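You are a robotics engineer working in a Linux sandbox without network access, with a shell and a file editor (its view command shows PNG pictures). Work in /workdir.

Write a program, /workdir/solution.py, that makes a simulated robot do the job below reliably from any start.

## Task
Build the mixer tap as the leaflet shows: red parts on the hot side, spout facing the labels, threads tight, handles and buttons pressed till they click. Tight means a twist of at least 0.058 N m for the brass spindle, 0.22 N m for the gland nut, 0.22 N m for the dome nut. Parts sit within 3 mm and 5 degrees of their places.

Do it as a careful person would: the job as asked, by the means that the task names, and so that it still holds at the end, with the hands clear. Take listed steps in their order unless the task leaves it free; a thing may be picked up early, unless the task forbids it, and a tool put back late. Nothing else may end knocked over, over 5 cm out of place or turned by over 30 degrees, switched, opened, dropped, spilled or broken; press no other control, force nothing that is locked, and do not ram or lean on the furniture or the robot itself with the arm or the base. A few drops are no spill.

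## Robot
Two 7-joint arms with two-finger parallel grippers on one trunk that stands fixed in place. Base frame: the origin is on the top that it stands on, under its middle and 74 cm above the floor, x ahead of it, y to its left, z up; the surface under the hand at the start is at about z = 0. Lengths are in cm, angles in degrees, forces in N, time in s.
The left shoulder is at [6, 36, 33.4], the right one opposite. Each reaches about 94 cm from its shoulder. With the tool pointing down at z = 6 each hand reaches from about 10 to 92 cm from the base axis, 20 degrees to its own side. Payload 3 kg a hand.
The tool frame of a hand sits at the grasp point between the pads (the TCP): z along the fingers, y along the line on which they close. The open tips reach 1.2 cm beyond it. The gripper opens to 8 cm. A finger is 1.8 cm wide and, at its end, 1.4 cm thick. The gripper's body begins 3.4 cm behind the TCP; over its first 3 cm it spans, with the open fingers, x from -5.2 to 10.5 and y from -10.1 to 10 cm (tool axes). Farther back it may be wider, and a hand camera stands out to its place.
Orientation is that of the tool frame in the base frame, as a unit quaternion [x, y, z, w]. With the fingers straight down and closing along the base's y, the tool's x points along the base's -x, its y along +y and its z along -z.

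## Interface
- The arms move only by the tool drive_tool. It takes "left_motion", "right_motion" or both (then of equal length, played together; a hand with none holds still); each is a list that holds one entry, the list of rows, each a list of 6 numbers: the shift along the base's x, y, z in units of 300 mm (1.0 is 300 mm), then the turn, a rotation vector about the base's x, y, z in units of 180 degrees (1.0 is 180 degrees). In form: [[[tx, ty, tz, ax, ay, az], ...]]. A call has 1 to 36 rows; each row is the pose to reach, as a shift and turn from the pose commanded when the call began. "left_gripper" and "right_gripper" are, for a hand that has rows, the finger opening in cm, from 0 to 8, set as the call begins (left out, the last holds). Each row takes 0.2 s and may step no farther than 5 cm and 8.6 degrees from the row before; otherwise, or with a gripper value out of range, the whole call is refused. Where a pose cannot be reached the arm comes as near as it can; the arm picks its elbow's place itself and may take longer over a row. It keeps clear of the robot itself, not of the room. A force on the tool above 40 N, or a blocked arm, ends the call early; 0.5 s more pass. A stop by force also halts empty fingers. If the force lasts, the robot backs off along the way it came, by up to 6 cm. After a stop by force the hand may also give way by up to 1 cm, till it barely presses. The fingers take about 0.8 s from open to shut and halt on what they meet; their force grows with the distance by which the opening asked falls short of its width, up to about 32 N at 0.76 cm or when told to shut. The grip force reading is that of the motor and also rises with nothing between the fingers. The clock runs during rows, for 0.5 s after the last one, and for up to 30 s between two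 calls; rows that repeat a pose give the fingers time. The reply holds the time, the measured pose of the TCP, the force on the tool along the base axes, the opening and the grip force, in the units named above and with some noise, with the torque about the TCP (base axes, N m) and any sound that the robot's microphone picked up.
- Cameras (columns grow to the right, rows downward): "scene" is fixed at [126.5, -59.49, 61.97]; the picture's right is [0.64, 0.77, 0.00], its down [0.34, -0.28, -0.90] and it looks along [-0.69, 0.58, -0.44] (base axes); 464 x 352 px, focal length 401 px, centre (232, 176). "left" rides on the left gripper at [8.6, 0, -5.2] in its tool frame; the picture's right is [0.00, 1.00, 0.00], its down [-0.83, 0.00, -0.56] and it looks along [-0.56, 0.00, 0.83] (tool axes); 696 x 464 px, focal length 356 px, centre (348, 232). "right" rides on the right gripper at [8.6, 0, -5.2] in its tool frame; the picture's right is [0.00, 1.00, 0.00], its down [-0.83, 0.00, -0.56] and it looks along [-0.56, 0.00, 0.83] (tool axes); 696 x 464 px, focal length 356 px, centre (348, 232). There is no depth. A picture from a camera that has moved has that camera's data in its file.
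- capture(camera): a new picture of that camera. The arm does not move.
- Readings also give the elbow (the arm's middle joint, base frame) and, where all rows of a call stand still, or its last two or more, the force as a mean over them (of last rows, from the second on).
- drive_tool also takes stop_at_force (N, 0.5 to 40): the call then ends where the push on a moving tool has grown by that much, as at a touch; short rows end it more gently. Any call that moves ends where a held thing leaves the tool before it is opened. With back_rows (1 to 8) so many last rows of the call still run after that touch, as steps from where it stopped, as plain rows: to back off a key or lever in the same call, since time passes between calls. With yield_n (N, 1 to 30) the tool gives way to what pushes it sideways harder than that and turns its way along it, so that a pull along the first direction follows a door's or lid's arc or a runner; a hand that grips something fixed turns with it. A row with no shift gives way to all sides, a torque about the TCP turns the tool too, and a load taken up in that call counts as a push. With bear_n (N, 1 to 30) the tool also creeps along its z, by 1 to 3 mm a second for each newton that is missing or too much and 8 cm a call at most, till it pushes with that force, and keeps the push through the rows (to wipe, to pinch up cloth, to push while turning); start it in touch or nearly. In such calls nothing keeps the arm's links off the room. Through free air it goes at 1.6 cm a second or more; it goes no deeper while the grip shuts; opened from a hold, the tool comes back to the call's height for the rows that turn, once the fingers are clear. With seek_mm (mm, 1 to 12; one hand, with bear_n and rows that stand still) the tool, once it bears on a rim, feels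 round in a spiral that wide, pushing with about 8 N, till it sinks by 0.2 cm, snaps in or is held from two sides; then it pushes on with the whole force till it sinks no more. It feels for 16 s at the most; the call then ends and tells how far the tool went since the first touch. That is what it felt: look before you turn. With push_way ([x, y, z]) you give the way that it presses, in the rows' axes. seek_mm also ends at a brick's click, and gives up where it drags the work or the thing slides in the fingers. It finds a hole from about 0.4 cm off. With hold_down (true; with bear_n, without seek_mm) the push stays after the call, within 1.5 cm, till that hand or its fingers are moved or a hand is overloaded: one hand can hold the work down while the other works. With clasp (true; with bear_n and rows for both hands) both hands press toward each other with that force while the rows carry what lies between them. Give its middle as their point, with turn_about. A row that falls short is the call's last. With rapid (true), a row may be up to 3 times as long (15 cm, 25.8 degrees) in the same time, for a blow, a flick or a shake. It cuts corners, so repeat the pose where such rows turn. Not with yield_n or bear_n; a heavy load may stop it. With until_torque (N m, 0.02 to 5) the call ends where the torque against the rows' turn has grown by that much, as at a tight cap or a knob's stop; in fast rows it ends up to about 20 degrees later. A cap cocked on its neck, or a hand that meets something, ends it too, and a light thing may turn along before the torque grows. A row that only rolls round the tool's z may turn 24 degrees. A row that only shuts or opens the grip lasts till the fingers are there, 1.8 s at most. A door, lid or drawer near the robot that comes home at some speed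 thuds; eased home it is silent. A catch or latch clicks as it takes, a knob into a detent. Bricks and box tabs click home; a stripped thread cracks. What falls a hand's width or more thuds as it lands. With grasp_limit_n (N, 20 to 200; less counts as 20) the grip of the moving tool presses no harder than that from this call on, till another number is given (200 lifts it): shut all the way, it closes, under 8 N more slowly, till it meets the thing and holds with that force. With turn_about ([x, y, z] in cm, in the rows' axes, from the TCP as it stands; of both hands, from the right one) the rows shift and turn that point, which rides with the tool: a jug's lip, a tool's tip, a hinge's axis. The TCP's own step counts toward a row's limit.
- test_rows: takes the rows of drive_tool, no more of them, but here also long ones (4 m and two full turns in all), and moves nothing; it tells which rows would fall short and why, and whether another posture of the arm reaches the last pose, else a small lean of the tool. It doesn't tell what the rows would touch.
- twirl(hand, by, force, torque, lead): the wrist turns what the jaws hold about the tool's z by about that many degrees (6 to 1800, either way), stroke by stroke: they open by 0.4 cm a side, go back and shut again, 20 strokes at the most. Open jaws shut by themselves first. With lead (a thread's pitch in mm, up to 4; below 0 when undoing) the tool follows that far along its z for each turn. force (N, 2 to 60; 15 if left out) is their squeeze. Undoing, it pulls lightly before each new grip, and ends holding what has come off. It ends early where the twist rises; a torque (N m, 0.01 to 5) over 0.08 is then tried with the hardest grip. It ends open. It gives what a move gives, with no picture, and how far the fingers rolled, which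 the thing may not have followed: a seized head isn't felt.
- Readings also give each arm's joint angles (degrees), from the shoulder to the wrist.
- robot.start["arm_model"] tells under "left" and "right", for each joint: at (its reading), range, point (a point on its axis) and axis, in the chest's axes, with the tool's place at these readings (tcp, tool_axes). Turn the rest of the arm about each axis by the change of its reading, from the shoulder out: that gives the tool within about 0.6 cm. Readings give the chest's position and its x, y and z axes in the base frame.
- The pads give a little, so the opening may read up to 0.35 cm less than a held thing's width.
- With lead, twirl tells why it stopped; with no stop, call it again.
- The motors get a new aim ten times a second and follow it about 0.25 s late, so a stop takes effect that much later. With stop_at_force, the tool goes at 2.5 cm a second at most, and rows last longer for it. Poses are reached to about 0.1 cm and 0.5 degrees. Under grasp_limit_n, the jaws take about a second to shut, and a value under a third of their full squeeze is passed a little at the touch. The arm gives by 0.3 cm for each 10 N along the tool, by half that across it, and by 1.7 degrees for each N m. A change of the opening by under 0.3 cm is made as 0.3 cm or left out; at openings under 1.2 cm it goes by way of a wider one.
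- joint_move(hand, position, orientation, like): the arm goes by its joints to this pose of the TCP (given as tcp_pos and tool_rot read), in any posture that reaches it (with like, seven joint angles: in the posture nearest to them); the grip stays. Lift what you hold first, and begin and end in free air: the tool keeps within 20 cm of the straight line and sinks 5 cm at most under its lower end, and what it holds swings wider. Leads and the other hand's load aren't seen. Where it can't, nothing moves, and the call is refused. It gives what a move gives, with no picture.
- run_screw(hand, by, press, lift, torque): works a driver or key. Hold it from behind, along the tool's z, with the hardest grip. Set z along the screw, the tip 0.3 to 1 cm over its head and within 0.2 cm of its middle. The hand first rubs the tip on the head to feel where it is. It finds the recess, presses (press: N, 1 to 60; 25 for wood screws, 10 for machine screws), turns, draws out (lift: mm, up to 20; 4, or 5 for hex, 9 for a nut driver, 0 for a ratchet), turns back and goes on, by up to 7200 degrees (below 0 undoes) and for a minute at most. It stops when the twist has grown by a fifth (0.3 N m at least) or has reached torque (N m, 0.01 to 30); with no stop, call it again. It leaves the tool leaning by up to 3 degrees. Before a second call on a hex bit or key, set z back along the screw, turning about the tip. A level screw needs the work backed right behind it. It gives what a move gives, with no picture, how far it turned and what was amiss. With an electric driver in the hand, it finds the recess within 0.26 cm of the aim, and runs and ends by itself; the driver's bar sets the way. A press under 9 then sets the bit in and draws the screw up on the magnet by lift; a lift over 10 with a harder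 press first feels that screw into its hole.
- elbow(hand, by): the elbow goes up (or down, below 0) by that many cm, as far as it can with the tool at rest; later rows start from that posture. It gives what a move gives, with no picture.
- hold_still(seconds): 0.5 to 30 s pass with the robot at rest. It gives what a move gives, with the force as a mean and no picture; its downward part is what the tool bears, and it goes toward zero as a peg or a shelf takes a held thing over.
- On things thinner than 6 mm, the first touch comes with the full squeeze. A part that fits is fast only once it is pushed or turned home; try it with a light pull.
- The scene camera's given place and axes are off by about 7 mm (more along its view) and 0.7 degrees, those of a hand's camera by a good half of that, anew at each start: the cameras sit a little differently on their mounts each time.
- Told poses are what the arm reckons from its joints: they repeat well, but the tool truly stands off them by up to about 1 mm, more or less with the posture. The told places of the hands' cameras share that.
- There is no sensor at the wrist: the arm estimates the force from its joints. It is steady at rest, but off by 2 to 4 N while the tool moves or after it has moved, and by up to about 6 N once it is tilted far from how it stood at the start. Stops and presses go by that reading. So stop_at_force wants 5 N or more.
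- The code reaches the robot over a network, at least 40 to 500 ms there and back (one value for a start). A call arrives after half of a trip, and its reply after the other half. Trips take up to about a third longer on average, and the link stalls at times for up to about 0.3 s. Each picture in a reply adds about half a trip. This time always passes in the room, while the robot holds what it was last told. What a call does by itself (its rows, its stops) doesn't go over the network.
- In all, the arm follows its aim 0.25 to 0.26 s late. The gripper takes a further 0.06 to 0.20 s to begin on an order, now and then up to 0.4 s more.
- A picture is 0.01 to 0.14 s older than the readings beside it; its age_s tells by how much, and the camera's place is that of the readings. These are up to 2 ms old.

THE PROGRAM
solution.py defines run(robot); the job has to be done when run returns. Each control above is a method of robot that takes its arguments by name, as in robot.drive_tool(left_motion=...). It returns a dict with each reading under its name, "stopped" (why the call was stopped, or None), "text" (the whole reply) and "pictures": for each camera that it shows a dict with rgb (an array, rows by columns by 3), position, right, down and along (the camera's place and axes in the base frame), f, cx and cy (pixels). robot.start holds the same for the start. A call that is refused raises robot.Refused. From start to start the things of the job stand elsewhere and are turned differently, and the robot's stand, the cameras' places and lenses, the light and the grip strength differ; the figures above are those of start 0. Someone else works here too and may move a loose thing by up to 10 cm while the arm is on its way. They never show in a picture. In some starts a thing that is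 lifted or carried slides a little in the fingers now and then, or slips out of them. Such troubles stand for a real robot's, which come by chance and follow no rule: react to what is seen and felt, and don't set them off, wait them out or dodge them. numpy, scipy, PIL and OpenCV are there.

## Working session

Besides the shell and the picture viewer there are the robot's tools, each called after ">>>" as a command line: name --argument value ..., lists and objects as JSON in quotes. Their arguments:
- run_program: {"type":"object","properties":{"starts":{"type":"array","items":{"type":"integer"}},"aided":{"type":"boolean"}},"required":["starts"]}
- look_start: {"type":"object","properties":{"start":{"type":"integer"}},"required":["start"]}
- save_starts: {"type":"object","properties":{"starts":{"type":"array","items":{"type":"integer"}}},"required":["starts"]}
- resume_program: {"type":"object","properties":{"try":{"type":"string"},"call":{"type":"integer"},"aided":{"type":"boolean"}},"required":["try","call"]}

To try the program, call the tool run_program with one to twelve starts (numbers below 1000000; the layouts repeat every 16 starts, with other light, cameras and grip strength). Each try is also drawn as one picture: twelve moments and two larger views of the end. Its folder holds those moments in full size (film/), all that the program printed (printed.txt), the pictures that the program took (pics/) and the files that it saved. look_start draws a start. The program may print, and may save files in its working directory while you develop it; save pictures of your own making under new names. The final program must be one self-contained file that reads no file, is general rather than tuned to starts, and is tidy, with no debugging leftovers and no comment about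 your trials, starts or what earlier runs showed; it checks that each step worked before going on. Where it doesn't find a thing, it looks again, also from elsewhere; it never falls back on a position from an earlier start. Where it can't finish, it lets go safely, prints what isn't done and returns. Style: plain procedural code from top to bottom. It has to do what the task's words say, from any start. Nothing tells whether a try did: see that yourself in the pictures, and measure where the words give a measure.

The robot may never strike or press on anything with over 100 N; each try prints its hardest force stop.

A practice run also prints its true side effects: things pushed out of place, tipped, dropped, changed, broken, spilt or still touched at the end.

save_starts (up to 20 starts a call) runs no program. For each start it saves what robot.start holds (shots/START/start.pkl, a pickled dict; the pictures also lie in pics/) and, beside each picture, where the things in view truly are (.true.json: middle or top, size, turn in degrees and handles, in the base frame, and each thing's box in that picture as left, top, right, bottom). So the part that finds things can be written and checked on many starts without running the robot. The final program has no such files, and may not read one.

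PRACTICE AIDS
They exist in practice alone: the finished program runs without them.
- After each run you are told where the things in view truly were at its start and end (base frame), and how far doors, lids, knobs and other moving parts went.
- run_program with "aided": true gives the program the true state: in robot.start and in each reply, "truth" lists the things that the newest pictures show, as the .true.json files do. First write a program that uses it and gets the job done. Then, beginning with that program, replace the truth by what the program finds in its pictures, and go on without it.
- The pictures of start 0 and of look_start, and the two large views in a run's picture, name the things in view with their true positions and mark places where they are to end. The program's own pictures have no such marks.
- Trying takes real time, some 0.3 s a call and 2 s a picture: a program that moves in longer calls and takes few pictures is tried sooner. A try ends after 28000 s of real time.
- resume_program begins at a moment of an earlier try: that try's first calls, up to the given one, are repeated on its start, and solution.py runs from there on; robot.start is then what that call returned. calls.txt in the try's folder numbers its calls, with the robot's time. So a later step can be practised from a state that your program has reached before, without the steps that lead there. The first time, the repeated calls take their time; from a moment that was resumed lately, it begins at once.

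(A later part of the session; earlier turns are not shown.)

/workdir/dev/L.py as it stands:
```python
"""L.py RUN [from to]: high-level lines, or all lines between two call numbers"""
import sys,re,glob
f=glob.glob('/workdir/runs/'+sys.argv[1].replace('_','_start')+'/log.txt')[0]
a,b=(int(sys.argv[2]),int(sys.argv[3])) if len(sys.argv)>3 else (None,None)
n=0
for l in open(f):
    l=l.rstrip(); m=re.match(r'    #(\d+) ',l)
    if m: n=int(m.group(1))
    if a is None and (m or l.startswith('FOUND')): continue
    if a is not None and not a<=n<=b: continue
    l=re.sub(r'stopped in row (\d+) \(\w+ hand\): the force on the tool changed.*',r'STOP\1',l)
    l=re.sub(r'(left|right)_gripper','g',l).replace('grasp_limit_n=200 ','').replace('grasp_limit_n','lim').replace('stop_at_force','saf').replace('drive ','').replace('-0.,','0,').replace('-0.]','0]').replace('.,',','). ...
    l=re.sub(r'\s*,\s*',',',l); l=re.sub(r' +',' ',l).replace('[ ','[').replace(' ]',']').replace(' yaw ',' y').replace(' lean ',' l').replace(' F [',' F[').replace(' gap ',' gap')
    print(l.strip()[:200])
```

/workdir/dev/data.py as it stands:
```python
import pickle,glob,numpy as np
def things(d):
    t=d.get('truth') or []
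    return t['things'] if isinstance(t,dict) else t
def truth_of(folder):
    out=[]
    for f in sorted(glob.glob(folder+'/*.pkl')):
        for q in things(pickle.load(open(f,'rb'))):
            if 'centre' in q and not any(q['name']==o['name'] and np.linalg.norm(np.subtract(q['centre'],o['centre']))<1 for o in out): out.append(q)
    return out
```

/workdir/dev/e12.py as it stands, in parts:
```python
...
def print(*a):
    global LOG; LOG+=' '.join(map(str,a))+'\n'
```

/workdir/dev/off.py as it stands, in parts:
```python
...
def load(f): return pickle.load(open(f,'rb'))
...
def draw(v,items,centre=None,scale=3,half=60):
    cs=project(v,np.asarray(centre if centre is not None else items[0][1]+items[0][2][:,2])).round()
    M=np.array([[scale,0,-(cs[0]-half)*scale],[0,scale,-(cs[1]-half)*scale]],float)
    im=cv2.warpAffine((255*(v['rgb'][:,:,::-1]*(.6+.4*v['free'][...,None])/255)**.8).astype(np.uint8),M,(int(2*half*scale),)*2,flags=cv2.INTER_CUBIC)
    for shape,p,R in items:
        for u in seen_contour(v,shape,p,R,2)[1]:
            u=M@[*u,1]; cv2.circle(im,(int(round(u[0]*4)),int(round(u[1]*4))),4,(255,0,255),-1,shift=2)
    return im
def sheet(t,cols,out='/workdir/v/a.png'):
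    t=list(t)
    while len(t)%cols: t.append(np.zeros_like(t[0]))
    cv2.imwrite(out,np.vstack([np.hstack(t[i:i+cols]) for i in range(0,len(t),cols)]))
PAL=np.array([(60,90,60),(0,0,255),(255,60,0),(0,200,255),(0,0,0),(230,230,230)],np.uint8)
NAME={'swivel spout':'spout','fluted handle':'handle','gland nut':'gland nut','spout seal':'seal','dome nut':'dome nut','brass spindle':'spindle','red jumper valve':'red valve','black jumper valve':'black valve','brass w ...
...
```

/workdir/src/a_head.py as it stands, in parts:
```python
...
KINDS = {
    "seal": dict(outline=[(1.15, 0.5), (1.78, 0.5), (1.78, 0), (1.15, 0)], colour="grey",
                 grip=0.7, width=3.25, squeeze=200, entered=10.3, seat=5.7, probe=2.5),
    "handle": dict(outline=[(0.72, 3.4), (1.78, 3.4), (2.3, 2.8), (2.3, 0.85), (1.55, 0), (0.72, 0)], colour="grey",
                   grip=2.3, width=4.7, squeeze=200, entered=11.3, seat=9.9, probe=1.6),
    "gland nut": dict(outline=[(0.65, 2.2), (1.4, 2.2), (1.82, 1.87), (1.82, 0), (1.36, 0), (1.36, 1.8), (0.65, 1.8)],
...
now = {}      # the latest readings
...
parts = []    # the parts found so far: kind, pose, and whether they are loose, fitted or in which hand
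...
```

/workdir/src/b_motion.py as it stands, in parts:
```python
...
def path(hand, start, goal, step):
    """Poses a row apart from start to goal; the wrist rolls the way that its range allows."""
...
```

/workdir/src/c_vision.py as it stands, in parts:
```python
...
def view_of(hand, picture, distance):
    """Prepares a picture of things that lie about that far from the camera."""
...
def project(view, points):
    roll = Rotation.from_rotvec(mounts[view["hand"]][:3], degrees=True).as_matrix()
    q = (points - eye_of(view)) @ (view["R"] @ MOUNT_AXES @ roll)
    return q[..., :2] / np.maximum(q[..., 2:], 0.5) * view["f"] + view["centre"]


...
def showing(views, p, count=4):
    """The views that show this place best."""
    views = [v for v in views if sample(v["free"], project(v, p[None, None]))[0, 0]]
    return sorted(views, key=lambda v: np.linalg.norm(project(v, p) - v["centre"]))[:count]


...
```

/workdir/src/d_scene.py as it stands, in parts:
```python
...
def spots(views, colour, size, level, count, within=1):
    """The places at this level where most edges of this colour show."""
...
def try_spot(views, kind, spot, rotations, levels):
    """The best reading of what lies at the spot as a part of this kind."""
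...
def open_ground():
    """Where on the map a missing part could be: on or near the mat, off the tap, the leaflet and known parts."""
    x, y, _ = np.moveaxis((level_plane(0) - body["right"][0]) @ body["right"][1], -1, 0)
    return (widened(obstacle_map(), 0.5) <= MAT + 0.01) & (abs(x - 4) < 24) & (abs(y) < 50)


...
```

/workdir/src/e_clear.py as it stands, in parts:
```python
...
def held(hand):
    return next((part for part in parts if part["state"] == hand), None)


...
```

```bash
cd /workdir && grep -n "stopped" runs/019_start5/log.txt | grep -v "changed by as much\|twist at the" | cut -c1-330; python dev/L.py 019_5 326 345; python dev/L.py 019_5 272 291
```

```text
302:    #281 t678 drive r bear_n=10 seek_mm=3 [ 50.45,-16.13,  9.32] yaw 0 lean 1 F [ 2.,-2., 2.] gap 3.64 the right tool went since the first touch: [-0.12, 0.01, -1.34] | stopped in row 3 (right hand): it sank and bears again, or is held from two sides; the commanded pose is now the measured one
355:    #329 t953 drive r stop_at_force=15 [ 67.03,-39.94,  3.48] yaw 0 lean 0 F [1.,1.,0.] gap 3.08 stopped in row 3 (right hand): the held thing left the tool; the commanded pose is now the measured one
407:    #383 t1061 drive l bear_n=10 seek_mm=3 [50.56,-6.04,12.15] yaw -44 lean 6 F [ 1.,-0., 3.] gap 3.50 the left tool went since the first touch: [0.04, -0.05, -0.16] | stopped in row 3 (left hand): it sank and bears again, or is held from two sides; the commanded pose is now the measured one
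412:    #388 t1073 drive l bear_n=10 seek_mm=3 [50.54,-6.04,12.76] yaw -46 lean 27 F [0.,0.,2.] gap 3.47 the left tool went since the first touch: [0.15, -0.16, -0.12] | stopped in row 3 (left hand): it sank and bears again, or is held from two sides; the commanded pose is now the measured one
418:    #394 t1081 drive l bear_n=10 seek_mm=3 [49.82,-5.33,12.76] yaw -45 lean 27 F [0.,1.,1.] gap 3.25 the left tool went since the first touch: [0.06, -0.1, -0.16] | stopped in row 3 (left hand): the held thing left the tool; the commanded pose is now the measured one
435:    #410 t1106 drive l  [50.69,-0.45,14.53] yaw -35 lean 0 F [0.,1.,1.] gap 3.22 stopped in row 11 (left hand): the held thing left the tool; the commanded pose is now the measured one
510:    #486 t1237 drive r bear_n=25 [50.55,-6.01,10.68] yaw 45 lean 0 F [1.,0.,2.] gap 2.49 stopped in row 8 (right hand): the force on the tool passed its limit at 94 N (the readings are from after the stop); the commande
#326 t948 r g=4.35 [66.94,-39.94,5.54] y0 l0 F[1,-1,1] gap4.37
#327 t951 r saf=6 [67.02,-40.03,2.59] y0 l0 F[0,0,3] gap4.37
#328 t952 r g=3.25 [67.02,-40.03,2.61] y0 l0 F[0,0,3] gap3.53
#329 t953 r saf=15 [67.03,-39.94,3.48] y0 l0 F[1,1,0] gap3.08 stopped in row 3 (right hand): the held thing left the tool; the commanded pose is now the measured one
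PICK right fit gap3.08 [0.04,0.,0.74] [0,0,-1]
#330 t958 r [50.56,-5.87,12.61] y45 l0 F[0,-1,0] gap3.08
INHAND #331 [-1.03,-0.05,1.72] [0.12,-0.03,-0.99] seal [51.32,-5.19,10.89] tilt 7 hd -120 sc 0.59 T-m [-0.7,-0.68,0.87] tilt 2
#332 t959 r [49.87,-6.51,13.28] y45 l7 F[2,1,0] gap3.08
#333 t962 r saf=6 [49.96,-6.42,11.06] y45 l7 F[1,-1,1] gap3.53 STOP12
#334 t964 r saf=6 [49.93,-6.43,10.85] y45 l7 F[-1,-2,2] gap3.53 STOP4
#335 t965 r saf=6 [49.88,-6.47,10.67] y45 l7 F[-1,-1,1] gap3.53 STOP4
#336 t966 r saf=6 [49.9,-6.46,10.63] y45 l7 F[2,-1,0] gap3.53 STOP3
IN seal foot 8.90
#337 t967 r g=4.73 [49.89,-6.47,10.63] y45 l7 F[2,-1,0] gap4.73
#338 t968 r [49.82,-6.5,12.92] y45 l7 F[2,-2,0] gap4.73
#339 t969 r g=2.5 [50.47,-5.99,12.9] y45 l0 F[1,0,0] gap2.55
#340 t970 r g=2.5 [50.47,-5.99,12.91] y45 l0 F[1,0,0] gap2.55
#341 t972 r saf=6 [50.6,-6.07,12.57] y45 l0 F[2,-3,7] gap1.85 STOP4
#342 t973 r saf=6 [50.52,-6.03,11.82] y45 l0 F[-1,0,1] gap2.27 STOP3
#343 t976 r saf=6 [50.53,-6.02,7.4] y45 l0 F[0,-1,4] gap2.58
FEEL seal right 0.09
#344 t977 r [50.49,-6.03,9.23] y45 l0 F[0,-1,2] gap2.58
!! TROUBLE fit_part the seal is not on its seat
#345 t978 r g=3.78 [50.5,-6.02,9.26] y45 l0 F[1,0,2] gap3.78
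#272 t660 r g=4.7 [57.76,-31.59,5.73] y-0 l0 F[0,-1,2] gap4.68
#273 t662 r saf=6 [57.78,-31.57,2.77] y-0 l0 F[0,0,2] gap4.68
#274 t664 r g=0.0 [57.78,-31.57,2.78] y-0 l0 F[0,0,2] gap3.70
#275 t666 r saf=15 [57.78,-31.59,4.99] y-0 l0 F[0,0,0] gap3.70
PICK right fit gap3.70 [0.03,-0.,1.87] [0,0,-1]
#276 t668 r [50.54,-16.18,14.83] y0 l0 F[0,0,-1] gap3.70
INHAND #277 [0.05,-0.04,1.91] [0.01,0.,-1.] gland nut [50.48,-16.22,12.92] tilt 0 hd -178 sc 0.63 T-m [0.13,0.02,0.08] tilt 0
#278 t670 r [50.62,-16.12,14.46] y0 l1 F[1,0,0] gap3.70
#279 t674 r saf=6 [50.6,-16.17,10.72] y0 l1 F[0,0,2] gap3.70 STOP17
#280 t675 r saf=6 [50.58,-16.15,10.69] y0 l1 F[0,0,1] gap3.70 STOP3
#281 t678 r bear_n=10 seek_mm=3 [50.45,-16.13,9.32] y0 l1 F[2,-2,2] gap3.64 the right tool went since the first touch: [-0.12,0.01,-1.34] | stopped in row 3 (right hand): it sank and bears again,or is
IN gland nut foot 7.50
#282 t708 twirl r force=25 by=400 torque=0.26 lead=1.7 [50.42,-16.09,9.08] y-40 l1 F[0,-1,2] gap5.54 rolled 400.0 | strokes: 4
#283 t739 twirl r force=25 by=400 torque=0.26 lead=1.7 [50.42,-16.13,8.83] y-80 l1 F[1,-1,1] gap5.54 rolled 400.0 | strokes: 3
#284 t776 twirl r force=25 by=400 torque=0.26 lead=1.7 [50.44,-16.17,8.61] y44 l1 F[0,-1,1] gap5.57 rolled 281.0 | strokes: 4 | TORQUE
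#285 t790 twirl r force=25 by=60 torque=0.32 [50.4,-16.21,8.57] y44 l1 F[1,0,2] gap5.66 rolled 30.0 | strokes: 2 | TORQUE
#286 t791 r [50.36,-16.2,14.01] y44 l1 F[1,0,0] gap5.66
#287 t793 r g=1.6 [50.45,-16.14,14.] y44 l0 F[0,-1,2] gap1.65
#288 t794 r g=1.6 [50.45,-16.14,14.01] y44 l0 F[0,-1,2] gap1.65
#289 t796 r saf=6 [50.49,-16.13,10.42] y44 l0 F[1,0,2] gap1.65 STOP11
#290 t798 r saf=6 [50.49,-16.13,10.42] y44 l0 F[0,-1,1] gap1.65 STOP2
FEEL gland nut right 0.11
#291 t799 r [50.5,-16.13,12.41] y44 l0 F[0,-1,0] gap1.65
DONE gland nut hot t799 #291 cpu 65
```

```bash
cd /workdir && ls runs/019_start5/pics | head -8; cat >> dev/off.py <<'EOF'
import json
from PIL import Image
def RUN(r): return '/workdir/runs/'+r.replace('_','_start')
_meta={}
def meta(r):
    if r not in _meta: _meta[r]={m['n']:m for m in load(RUN(r)+'/views.pkl')}
    return _meta[r]
def state(r,n):
    m=meta(r)[n]
    for g in ('bias','mounts','body','leaflet'): globals()[g].clear(); globals()[g].update(m[g])
    parts[:]=[dict(p) for p in m['parts']]
    return m
def W(r,n,d=None):
    """the view of call n in run r (sets the state of that moment)"""
    m=state(r,n); h=m['hand']; f=RUN(r)+'/pics/%03d_%s'%(n,h)
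    pic=json.load(open(f+'.json')); pic['rgb']=np.array(Image.open(f+'.png').convert('RGB'))
    now[h+'_finger_gap']=m['gap']; v=view_of(h,pic,d or m['d'])
    now[h+'_tcp_pos']=v['p']; now[h+'_tool_rot']=Rotation.from_matrix(v['R']).as_quat()
    return v
EOF
cat runs/019_start5/pics/060_left.json | head -c 600; python - <<'EOF'
import pickle
m=pickle.load(open('/workdir/runs/019_start5/views.pkl','rb')); print([ (x['n'],x['hand'][0]) for x in m][:40]); print(m[30]['truth'][:2])
EOF
```

```text
000_left.json
000_left.png
000_right.json
000_right.png
000_scene.json
000_scene.png
002_left.json
002_left.png
[(2, 'l'), (3, 'r'), (5, 'l'), (6, 'r'), (8, 'l'), (9, 'r'), (11, 'l'), (12, 'r'), (14, 'l'), (15, 'r'), (17, 'l'), (18, 'r'), (21, 'r'), (23, 'r'), (25, 'r'), (27, 'r'), (29, 'r'), (31, 'r'), (33, 'r'), (37, 'l'), (39, 'l'), (41, 'l'), (43, 'l'), (45, 'l'), (47, 'l'), (49, 'l'), (52, 'l'), (54, 'l'), (60, 'l'), (72, 'r'), (74, 'r'), (80, 'r'), (91, 'r'), (93, 'r'), (99, 'r'), (112, 'r'), (114, 'r'), (120, 'r'), (129, 'l'), (149, 'l')]
[{'name': 'red jumper valve', 'centre': [50.5, -16.1, 7.1], 'size': [1.9, 1.9, 3.2], 'yaw': -38.0, 'tilt': 0, 'foot_top_z': [5.5, 8.7]}, {'name': 'brass washer', 'centre': [67.0, -33.5, 2.2], 'size': [2.5, 2.4, 0.2], 'yaw': 90.0, 'tilt': 0, 'foot_top_z': [2.1, 2.3]}]cat: runs/019_start5/pics/060_left.json: No such file or directory
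```

```bash
cd /workdir && python dev/L.py 019_5 476 487;  python dev/L.py 019_5 456 463 | cut -c1-150; ls runs/019_start5/pics | grep png | sed -n '4,9p;28,36p' | tr '\n' ' '; sed -n 1,6p runs/019_start5/calls.txt | cut -c1-200
```

```text
#476 t1220 r [50.46,-5.97,12.39] y45 l4 F[2,1,0] gap3.50
#477 t1224 r saf=6 [50.45,-5.98,10.23] y45 l4 F[-1,1,2] gap3.50 STOP12
#478 t1225 r saf=6 [50.45,-5.97,10.22] y45 l4 F[-1,1,2] gap3.50 STOP3
IN seal foot 9.41
#479 t1226 r g=4.7 [50.45,-5.98,10.21] y45 l4 F[-1,0,2] gap4.70
#480 t1227 r [50.46,-6.06,12.86] y45 l4 F[1,0,0] gap4.70
#481 t1228 r g=2.5 [50.54,-5.99,12.87] y45 l0 F[1,0,2] gap2.49
#482 t1229 r g=2.5 [50.54,-5.99,12.86] y45 l0 F[1,0,2] gap2.49
#483 t1231 r saf=6 [50.54,-5.98,11.12] y45 l0 F[0,-1,1] gap2.49 STOP7
#484 t1233 r saf=6 [50.55,-5.96,11.12] y45 l0 F[1,-1,2] gap2.49 STOP2
FEEL seal right 3.81
#485 t1234 r saf=25 [50.56,-5.96,11.11] y45 l0 F[0,0,3] gap2.49 STOP5
#486 t1237 r bear_n=25 [50.55,-6.01,10.68] y45 l0 F[1,0,2] gap2.49 stopped in row 8 (right hand): the force on the tool passed its limit at 94 N (the readings are from after the stop); the commande
#487 t1238 r [50.57,-5.98,12.68] y45 l0 F[0,1,0] gap2.49
!! TROUBLE fit_part the seal is not on its seat
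#456 t1192 r [50.26,-6.27,12.83] y45 l15 F[0,1,1] gap4.70
#457 t1193 r g=2.5 [50.53,-6.08,12.92] y45 l0 F[1,1,0] gap2.49
#458 t1194 r g=2.5 [50.53,-6.07,12.91] y45 l0 F[1,1,0] gap2.49
#459 t1196 r saf=6 [50.53,-6.09,11.13] y45 l0 F[1,0,1] gap2.49 STOP7
#460 t1197 r saf=6 [50.55,-6.09,11.13] y45 l0 F[1,0,2] gap2.49 STOP2
FEEL seal right 3.82
#461 t1198 r saf=25 [50.57,-6.05,11.12] y45 l0 F[0,1,5] gap2.52 STOP5
#462 t1200 r bear_n=25 [50.61,-6.05,11.07] y45 l0 F[-6,-4,26] gap2.49
#463 t1201 r [50.5,-6.08,12.06] y45 l0 F[1,0,1] gap2.49
!! TROUBLE fit_part the seal is not on its seat
002_left.png 003_right.png 005_left.png 006_right.png 009_left.png 010_right.png 056_left.png 058_left.png 062_left.png 064_left.png 072_left.png 087_right.png 089_right.png 096_right.png 109_right.png 1 1.6 s drive_tool
2 1.8 s capture
3 2.0 s capture
4 3.6 s drive_tool
5 3.7 s capture
6 4.0 s capture
```

```bash
cd /workdir && python - <<'EOF'
import pickle,glob,os
for r in ('019_start5','019_start0'):
    m=pickle.load(open(f'/workdir/runs/{r}/views.pkl','rb')); P=sorted(os.path.basename(f)[:-4] for f in glob.glob(f'runs/{r}/pics/*.png'))[3:]
    print(len(m),len(P)); print([(x['n'],x['hand'][0]) for x in m][-12:]); print(P[-12:])
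print(open('runs/019_start5/calls.txt').read().split('\n')[:14]); print(open('runs/019_start5/calls.txt').read().split('\n')[-4:])
print(open('runs/019_start5/pics/002_left.json').read()[:700]); print(P[:40])
EOF
du -sh runs/019_start5; df -h /workdir | tail -1
```

```text
115 115
[(467, 'r'), (469, 'r'), (475, 'r'), (491, 'r'), (493, 'r'), (499, 'r'), (515, 'r'), (517, 'r'), (523, 'r'), (539, 'r'), (541, 'r'), (547, 'r')]
['516_right', '518_right', '524_right', '541_right', '543_right', '549_right', '565_right', '567_right', '573_right', '590_right', '592_right', '598_right']
83 83
[(225, 'r'), (227, 'r'), (233, 'r'), (235, 'r'), (242, 'r'), (244, 'r'), (250, 'r'), (252, 'r'), (259, 'r'), (261, 'r'), (268, 'r'), (270, 'r')]
['257_right', '259_right', '266_right', '268_right', '275_right', '277_right', '284_right', '286_right', '293_right', '295_right', '303_right', '305_right']
['1 1.6 s drive_tool', '2 1.8 s capture', '3 2.0 s capture', '4 3.6 s drive_tool', '5 3.7 s capture', '6 4.0 s capture', '7 5.3 s drive_tool', '8 5.5 s capture', '9 5.7 s capture', '10 7.9 s drive_tool', '11 8.0 s capture', '12 8.3 s capture', '13 9.7 s drive_tool', '14 9.8 s capture']
['560 1341.5 s drive_tool', '561 1342.9 s drive_tool', '562 1345.7 s drive_tool', '']
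{"position": [42.01, 5.13, 31.03], "right": [0.0009, 1.0, -0.0037], "down": [1.0, -0.0009, 0.0059], "along": [0.0059, -0.0037, -1.0], "f": 355.9, "cx": 348.0, "cy": 232.0, "age_s": 0.033}
['002_left', '003_right', '005_left', '006_right', '009_left', '010_right', '012_left', '013_right', '016_left', '017_right', '019_left', '020_right', '024_right', '026_right', '029_right', '031_right', '034_right', '036_right', '038_right', '043_left', '046_left', '048_left', '051_left', '053_left', '056_left', '058_left', '062_left', '064_left', '068_left', '069_right', '071_left', '072_right', '075_left', '076_right', '078_left', '079_right', '082_left', '083_right', '085_left', '086_right']
57M	runs/019_start5
/dev/vda        252G  2.2G   79G   3% /
```

```bash
cd /workdir && python - <<'EOF'
s=open('dev/off.py').read()
s=s.replace("f=RUN(r)+'/pics/%03d_%s'%(n,h)","f=sorted(glob.glob(RUN(r)+'/pics/*.png'))[3+list(meta(r)).index(n)][:-4]")
s+='''
def SV(r,first): 
    ns=[n for n in meta(r) if n>=first][:12]; return [W(r,n) for n in ns]
def alltruth(r,first):
    T={}
    for n in [n for n in meta(r) if n>=first][:12]:
        for q in meta(r)[n]['truth']:
            if q['name'] in NAME: T[(q['name'],tuple(np.round(q['centre'])))]=q
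    return list(T.values())
'''
open('dev/off.py','w').write(s)
EOF
cat > dev/t8.py <<'EOF'
exec(open('dev/off.py').read())
S=SV('019_0',1); state('019_0',52); parts.clear()
c=np.array([67,-28.5,2.2]); t=[]
print([np.round(x[:2]).tolist() for x in spots(S,'brass',.9,2.2,24,open_ground())])
r=try_spot(S,'washer',c,[np.eye(3)],[0,.45,.9,2]); print(r)
for v in showing(S,c,3):
    t.append(draw(v,[],c,4,50)); u=project(v,c).astype(int); t.append(cv2.resize(PAL[v['colours'][u[1]-50:u[1]+50,u[0]-50:u[0]+50]],(400,400),interpolation=0))
for r,n in (('019_0',124),('019_0',133),('019_0',169),('019_5',99),('019_5',331),('019_5',195)):
    v=W(r,n); part=held(v['hand']); p,R=v['p']+v['R']@part['p'],v['R']@part['R']
    t.append(draw(v,[(KINDS[part['kind']]['shape'],p,R)],p+R[:,2]*KINDS[part['kind']]['height']/2,1.6,125))
sheet(t,4)
EOF
python dev/t8.py && echo ok
```

```text
[[43.0, -36.0], [64.0, 9.0], [37.0, 40.0], [43.0, 40.0], [35.0, 40.0], [45.0, 40.0], [48.0, 40.0], [40.0, 40.0], [33.0, 40.0], [50.0, 40.0], [30.0, 40.0], [66.0, 10.0], [44.0, -33.0], [52.0, 42.0], [52.0, 44.0], [51.0, 47.0], [51.0, 49.0], [67.0, 26.0], [41.0, 42.0], [54.0, -29.0], [38.0, 42.0], [44.0, 42.0], [52.0, 40.0], [36.0, 42.0]]
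{'kind': 'washer', 'p': array([ 67.1 , -28.52,   2.05]), 'R': array([[ 1.  ,  0.  , -0.02],
       [ 0.  ,  1.  ,  0.03],
       [ 0.02, -0.03,  1.  ]]), 'state': 'loose', 'score': np.float64(0.6601417833235944)}
ok
```

View /workdir/v/a.png

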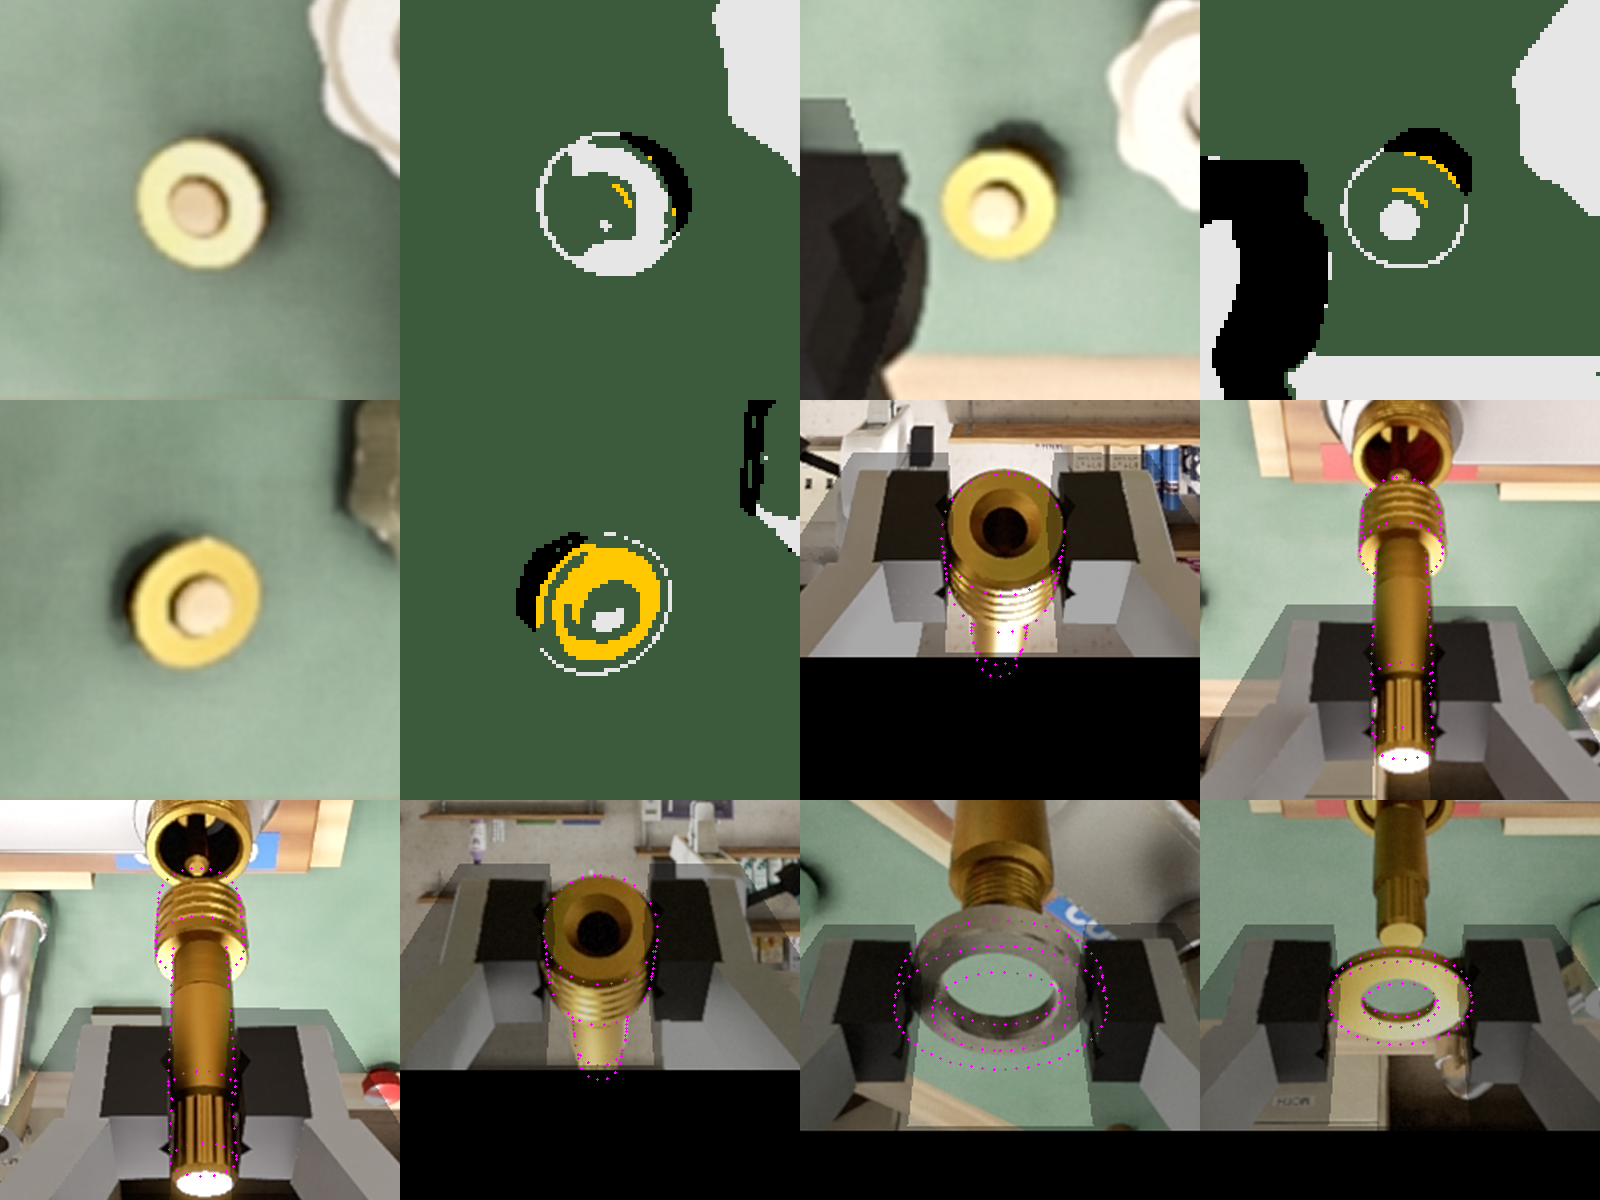

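```bash
cd /workdir && python dev/L.py 019_5 135 146 | grep twirl; python dev/L.py 019_5 170 185 | grep twirl; python dev/L.py 019_5 305 320 | grep twirl; grep -il "torque" runs/0[01]*/log.txt runs/0*/printed.txt | tr '\n' ' '; grep -h -i "twirl\|until_torque" runs/00[5-9]*/printed.txt runs/01[0-6]*/printed.txt runs/01[0-6]*/log.txt 2>/dev/null | cut -c1-260 | head -40
```

```text
#137 t268 twirl l force=25 by=400 torque=0.075 lead=3.0 [50.46,-16.13,12.17] y140 l0 F[1,-1,2] gap1.88 rolled 400.0 | strokes: 3
#138 t297 twirl l force=25 by=400 torque=0.075 lead=3.0 [50.48,-16.25,11.92] y100 l0 F[0,1,1] gap1.88 rolled 400.0 | strokes: 3
#139 t332 twirl l force=25 by=400 torque=0.075 lead=3.0 [50.48,-16.17,11.74] y-101 l0 F[0,0,1] gap1.90 rolled 230.0 | strokes: 4 | TORQUE
#140 t344 twirl l force=25 by=60 torque=0.09 [50.48,-16.19,11.73] y-107 l1 F[0,0,1] gap1.88 rolled 2.0 | strokes: 2 | TORQUE
#176 t433 twirl r force=25 by=400 torque=0.075 lead=3.0 [50.53,4.23,11.93] y-40 l0 F[1,-1,1] gap1.93 rolled 400.0 | strokes: 4
#177 t463 twirl r force=25 by=400 torque=0.075 lead=3.0 [50.54,4.25,11.58] y-81 l0 F[0,0,2] gap1.93 rolled 400.0 | strokes: 3
#178 t498 twirl r force=25 by=400 torque=0.075 lead=3.0 [50.56,4.26,11.47] y82 l0 F[0,0,2] gap1.88 rolled 230.0 | strokes: 4 | TORQUE
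#179 t510 twirl r force=25 by=60 torque=0.09 [50.58,4.27,11.5] y53 l0 F[1,-1,0] gap1.88 rolled 23.0 | strokes: 2 | TORQUE
#311 t848 twirl l force=25 by=400 torque=0.26 lead=1.7 [50.56,4.19,9.21] y140 l0 F[0,0,2] gap5.54 rolled 400.0 | strokes: 3
#312 t878 twirl l force=25 by=400 torque=0.26 lead=1.7 [50.53,4.19,9.03] y100 l0 F[0,0,0] gap5.54 rolled 400.0 | strokes: 3
#313 t916 twirl l force=25 by=400 torque=0.26 lead=1.7 [50.43,4.17,8.96] y-141 l0 F[0,0,2] gap5.54 rolled 286.0 | strokes: 4 | TORQUE
#314 t928 twirl l force=25 by=60 torque=0.32 [50.43,4.18,8.93] y-141 l0 F[0,0,2] gap5.54 rolled 0.0 | strokes: 2 | TORQUE
runs/019_start0/log.txt runs/019_start5/log.txt runs/002_start0/printed.txt runs/003_start0/printed.txt runs/005_start0/printed.txt runs/007_start0/printed.txt runs/010_start0/printed.txt runs/011_start0/printed.txt runs/015_start0/printed.txt runs/015_start16/printed.txt runs/016_start0/printed.txt twirl t 100.7 l [50.49, -11.16, 12.04] [0.0, 0.0, 179.8] F [-0.9, 1.3, 0.0] T [-0.23, -0.04, 0.08] gap 1.89 0.0 fingers rolled: 360.0 | strokes: 3
twirl t 128.1 l [50.52, -11.17, 11.72] [-0.5, 0.3, 179.5] F [-1.1, -0.2, -0.6] T [-0.04, -0.13, 0.06] gap 1.89 0.0 fingers rolled: 360.0 | strokes: 3
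twirl t 164.9 l [50.47, -11.18, 11.5] [-0.0, 0.3, -91.1] F [0.3, 0.9, 0.0] T [-0.05, 0.1, 0.09] gap 1.85 0.1 fingers rolled: 296.0 | strokes: 5 | stopped: the twist at the wrist rose to the torque asked for
twirl t 259.2 l [50.55, -11.14, 13.25] [-0.2, 0.0, 0.0] F [-1.4, 1.3, 0.8] T [0.06, -0.11, 0.06] gap 0.0 25.2 stops so far: 1, the hardest at 44 N | fingers rolled: 0.0 | strokes: 0 | stopped: the jaws are shut, and hold nothing
twirl t 285.5 l [50.4, -11.25, 10.99] [-0.0, -0.3, -89.8] F [-0.3, -1.1, 0.9] T [0.19, -0.14, 0.08] gap 1.11 20.6 fingers rolled: 270.0 | strokes: 2 | stopped: the grip shut on nothing
twirl0.3 t 291.7 l [50.4, -11.27, 10.98] [0.2, -0.1, -150.1] F [-1.0, 0.7, 1.8] T [-0.07, -0.2, 0.11] gap 1.91 0.0 fingers rolled: 60.0 | strokes: 1
twirl0.35 t 298.6 l [50.34, -11.13, 11.0] [0.0, 0.4, 150.1] F [-0.6, 0.6, 0.2] T [0.02, -0.21, 0.2] gap 1.91 0.1 fingers rolled: 60.0 | strokes: 1
twirl0.4 t 305.1 l [50.4, -11.04, 11.0] [-0.2, 0.1, 90.3] F [-0.2, 0.4, 0.5] T [-0.04, -0.07, 0.18] gap 1.91 0.1 fingers rolled: 60.0 | strokes: 1
twirl t 338.1 l [50.39, -11.18, 9.08] [-0.1, 0.1, -150.2] F [0.0, -0.4, 0.2] Tz 0.14 gap 5.69 0.1 q7 -85.5 fingers rolled: 360.0 | strokes: 3
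twirl t 368.8 l [50.39, -11.19, 8.84] [-0.5, 0.0, -150.5] F [-1.2, 1.0, -0.2] Tz 0.22 gap 5.69 0.0 q7 -86.1 fingers rolled: 360.0 | strokes: 4
twirl t 399.6 l [50.39, -11.2, 8.73] [-0.8, 0.1, -150.9] F [-1.1, 0.3, 0.2] Tz 0.12 gap 5.69 0.0 q7 -86.3 fingers rolled: 360.0 | strokes: 4
twirl t 412.8 l [50.4, -11.2, 8.69] [-0.5, -0.4, -155.4] F [-0.9, 1.1, 0.0] Tz 0.11 gap 5.63 0.0 q7 -90.7 fingers rolled: 2.0 | strokes: 2 | stopped: the twist at the wrist rose to the torque asked for
twirl t 427.6 l [50.38, -11.18, 8.63] [-0.0, -0.3, -174.2] F [-1.5, 0.5, -0.4] Tz -0.03 gap 5.65 0.1 q7 -107.4 fingers rolled: 17.0 | strokes: 2 | stopped: the twist at the wrist rose to the torque asked for
twirl t 440.8 l [50.42, -11.18, 8.59] [-0.0, -0.5, -176.1] F [-2.0, 1.1, 0.7] Tz 0.11 gap 5.54 0.1 q7 -109.3 fingers rolled: 1.0 | strokes: 2 | stopped: the twist at the wrist rose to the torque asked for
twirl t 453.9 l [50.5, -11.15, 8.59] [-0.0, -0.3, -177.3] F [-1.0, 0.8, -0.3] Tz 0.2 gap 5.54 0.0 q7 -110.4 fingers rolled: 1.0 | strokes: 2 | stopped: the twist at the wrist rose to the torque asked for
twirl t 81.7 l [50.54, -0.96, 12.79] [0.3, 0.5, -80.1] F [-0.3, 0.3, -0.1] Tz 0.04 gap 0.0 2.5 q7 -29.6 fingers rolled: 260.0 | strokes: 2 | stopped: the grip shut on nothing
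twirl t 84.2 l [50.54, -0.96, 12.79] [0.3, 0.5, -80.1] F [-0.3, 0.3, -0.1] Tz 0.04 gap 0.0 2.8 q7 -29.6 fingers rolled: 0.0 | strokes: 0 | stopped: the jaws are shut, and hold nothing
twirl t 86.8 l [50.54, -0.96, 12.79] [0.3, 0.5, -80.1] F [-0.2, 0.3, -0.1] Tz 0.04 gap 0.0 3.4 q7 -29.6 fingers rolled: 0.0 | strokes: 0 | stopped: the jaws are shut, and hold nothing
twirl t 89.3 l [50.54, -0.96, 12.79] [0.3, 0.5, -80.1] F [-0.3, 0.4, -0.1] Tz 0.03 gap 0.0 3.1 q7 -29.6 fingers rolled: 0.0 | strokes: 0 | stopped: the jaws are shut, and hold nothing
twirl t 91.8 l [50.54, -0.96, 12.79] [0.3, 0.5, -80.1] F [-0.3, 0.4, -0.1] Tz 0.04 gap 0.0 2.5 q7 -29.6 fingers rolled: 0.0 | strokes: 0 | stopped: the jaws are shut, and hold nothing
twirl t 94.3 l [50.54, -0.96, 12.79] [0.3, 0.5, -80.1] F [-0.3, 0.3, -0.1] Tz 0.04 gap 0.0 2.7 q7 -29.6 fingers rolled: 0.0 | strokes: 0 | stopped: the jaws are shut, and hold nothing
twirl t 103.8 l [50.51, -1.0, 11.82] [-0.1, 0.1, -179.9] F [-0.2, 0.6, 1.2] Tz 0.06 gap 5.46 0.2 q7 -119.1 fingers rolled: 360.0 | strokes: 3
twirl t 134.3 l [50.5, -0.97, 11.7] [-0.1, 0.6, 180.0] F [-0.9, 0.5, 0.6] Tz 0.21 gap 5.44 0.0 q7 -118.8 fingers rolled: 360.0 | strokes: 4
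twirl t 165.0 l [50.48, -0.98, 11.57] [0.2, 0.8, 179.9] F [-0.5, 0.4, 0.4] Tz 0.29 gap 5.44 0.1 q7 -118.7 fingers rolled: 360.0 | strokes: 4
twirl t 195.5 l [50.51, -0.99, 11.44] [0.2, 0.8, -179.8] F [0.0, 0.9, 0.4] Tz 0.07 gap 5.4 0.1 q7 -118.5 fingers rolled: 360.0 | strokes: 4
twirl t 226.1 l [50.51, -0.97, 11.28] [1.1, 1.0, 179.9] F [-1.1, -0.1, -0.4] Tz 0.01 gap 5.4 0.0 q7 -118.7 fingers rolled: 360.0 | strokes: 4
twirl t 253.8 l [50.41, -0.99, 11.17] [0.6, 0.9, -171.2] F [-0.1, 1.0, -0.1] Tz 0.2 gap 5.4 0.1 q7 -110.3 fingers rolled: 203.0 | strokes: 4 | stopped: the twist at the wrist rose to the torque asked for
twirl t 267.0 l [50.46, -0.99, 11.12] [0.0, 0.9, -174.5] F [-0.8, 0.1, 0.0] Tz 0.09 gap 5.4 0.0 q7 -113.1 fingers rolled: 1.0 | strokes: 2 | stopped: the twist at the wrist rose to the torque asked for
twirl t 275.3 l [50.44, -0.96, 11.13] [-0.6, 0.5, 125.4] F [-0.5, 0.7, -0.5] Tz 0.01 gap 5.35 0.2 q7 -167.2 fingers rolled: 60.0 | strokes: 1
twirl t 291.9 l [50.46, -0.97, 11.16] [-0.5, 0.8, 126.3] F [-1.9, 0.2, -0.2] Tz 0.04 gap 5.46 0.0 q7 -166.4 fingers rolled: 60.0 | strokes: 2
twirl t 306.7 l [50.47, -0.98, 11.14] [-0.2, 0.8, 128.0] F [-0.8, -0.3, -0.8] Tz 0.14 gap 5.44 0.1 q7 -165.1 fingers rolled: 60.0 | strokes: 2
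twirl t 321.8 l [50.49, -1.0, 11.16] [-0.2, 0.8, 129.6] F [-1.1, 0.0, -0.4] Tz 0.0 gap 5.42 0.1 q7 -163.6 fingers rolled: 60.0 | strokes: 2
twirl t 107.4 l [50.44, -0.98, 11.84] [-0.1, -0.2, 179.7] F [-0.3, -0.6, -0.6] Tz -0.17 gap 5.44 0.2 q7 -122.1 fingers rolled: 360.0 | strokes: 3
twirl t 137.3 l [50.41, -1.0, 11.67] [-0.3, -0.0, 179.5] F [-0.3, -2.1, 0.6] Tz -0.08 gap 5.44 0.1 q7 -121.0 fingers rolled: 360.0 | strokes: 3
twirl t 167.3 l [50.48, -0.97, 11.54] [-0.3, 0.1, 179.3] F [-0.2, 0.6, 0.0] Tz -0.11 gap 5.44 0.1 q7 -120.5 fingers rolled: 360.0 | strokes: 3
twirl t 197.1 l [50.41, -0.99, 11.41] [-0.5, 0.3, 179.5] F [-0.7, -0.5, 0.9] Tz -0.03 gap 5.44 0.0 q7 -119.8 fingers rolled: 360.0 | strokes: 3
twirl t 227.0 l [50.47, -0.97, 11.28] [-0.5, 0.6, 179.5] F [0.6, -0.1, 0.7] Tz -0.04 gap 5.44 0.0 q7 -119.3 fingers rolled: 360.0 | strokes: 3
twirl t 254.8 l [50.49, -0.95, 11.23] [-0.2, 0.4, -170.0] F [-0.7, -3.6, -0.4] Tz -0.08 gap 5.4 0.1 q7 -110.0 fingers rolled: 213.0 | strokes: 3 | stopped: the twist at the wrist rose to the torque asked for
twirl t 268.1 l [50.56, -0.94, 11.18] [0.0, 0.3, -174.6] F [-1.4, -1.2, -0.6] Tz -0.05 gap 5.4 0.1 q7 -114.2 fingers rolled: 1.0 | strokes: 2 | stopped: the twist at the wrist rose to the torque asked for
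twirl t 283.2 l [50.54, -0.99, 11.19] [-0.1, 0.3, 156.5] F [-0.6, -0.8, -1.0] Tz -0.05 gap 5.33 0.1 q7 -140.3 fingers rolled: 22.0 | strokes: 2 | stopped: the twist at the wrist rose to the torque asked for
```

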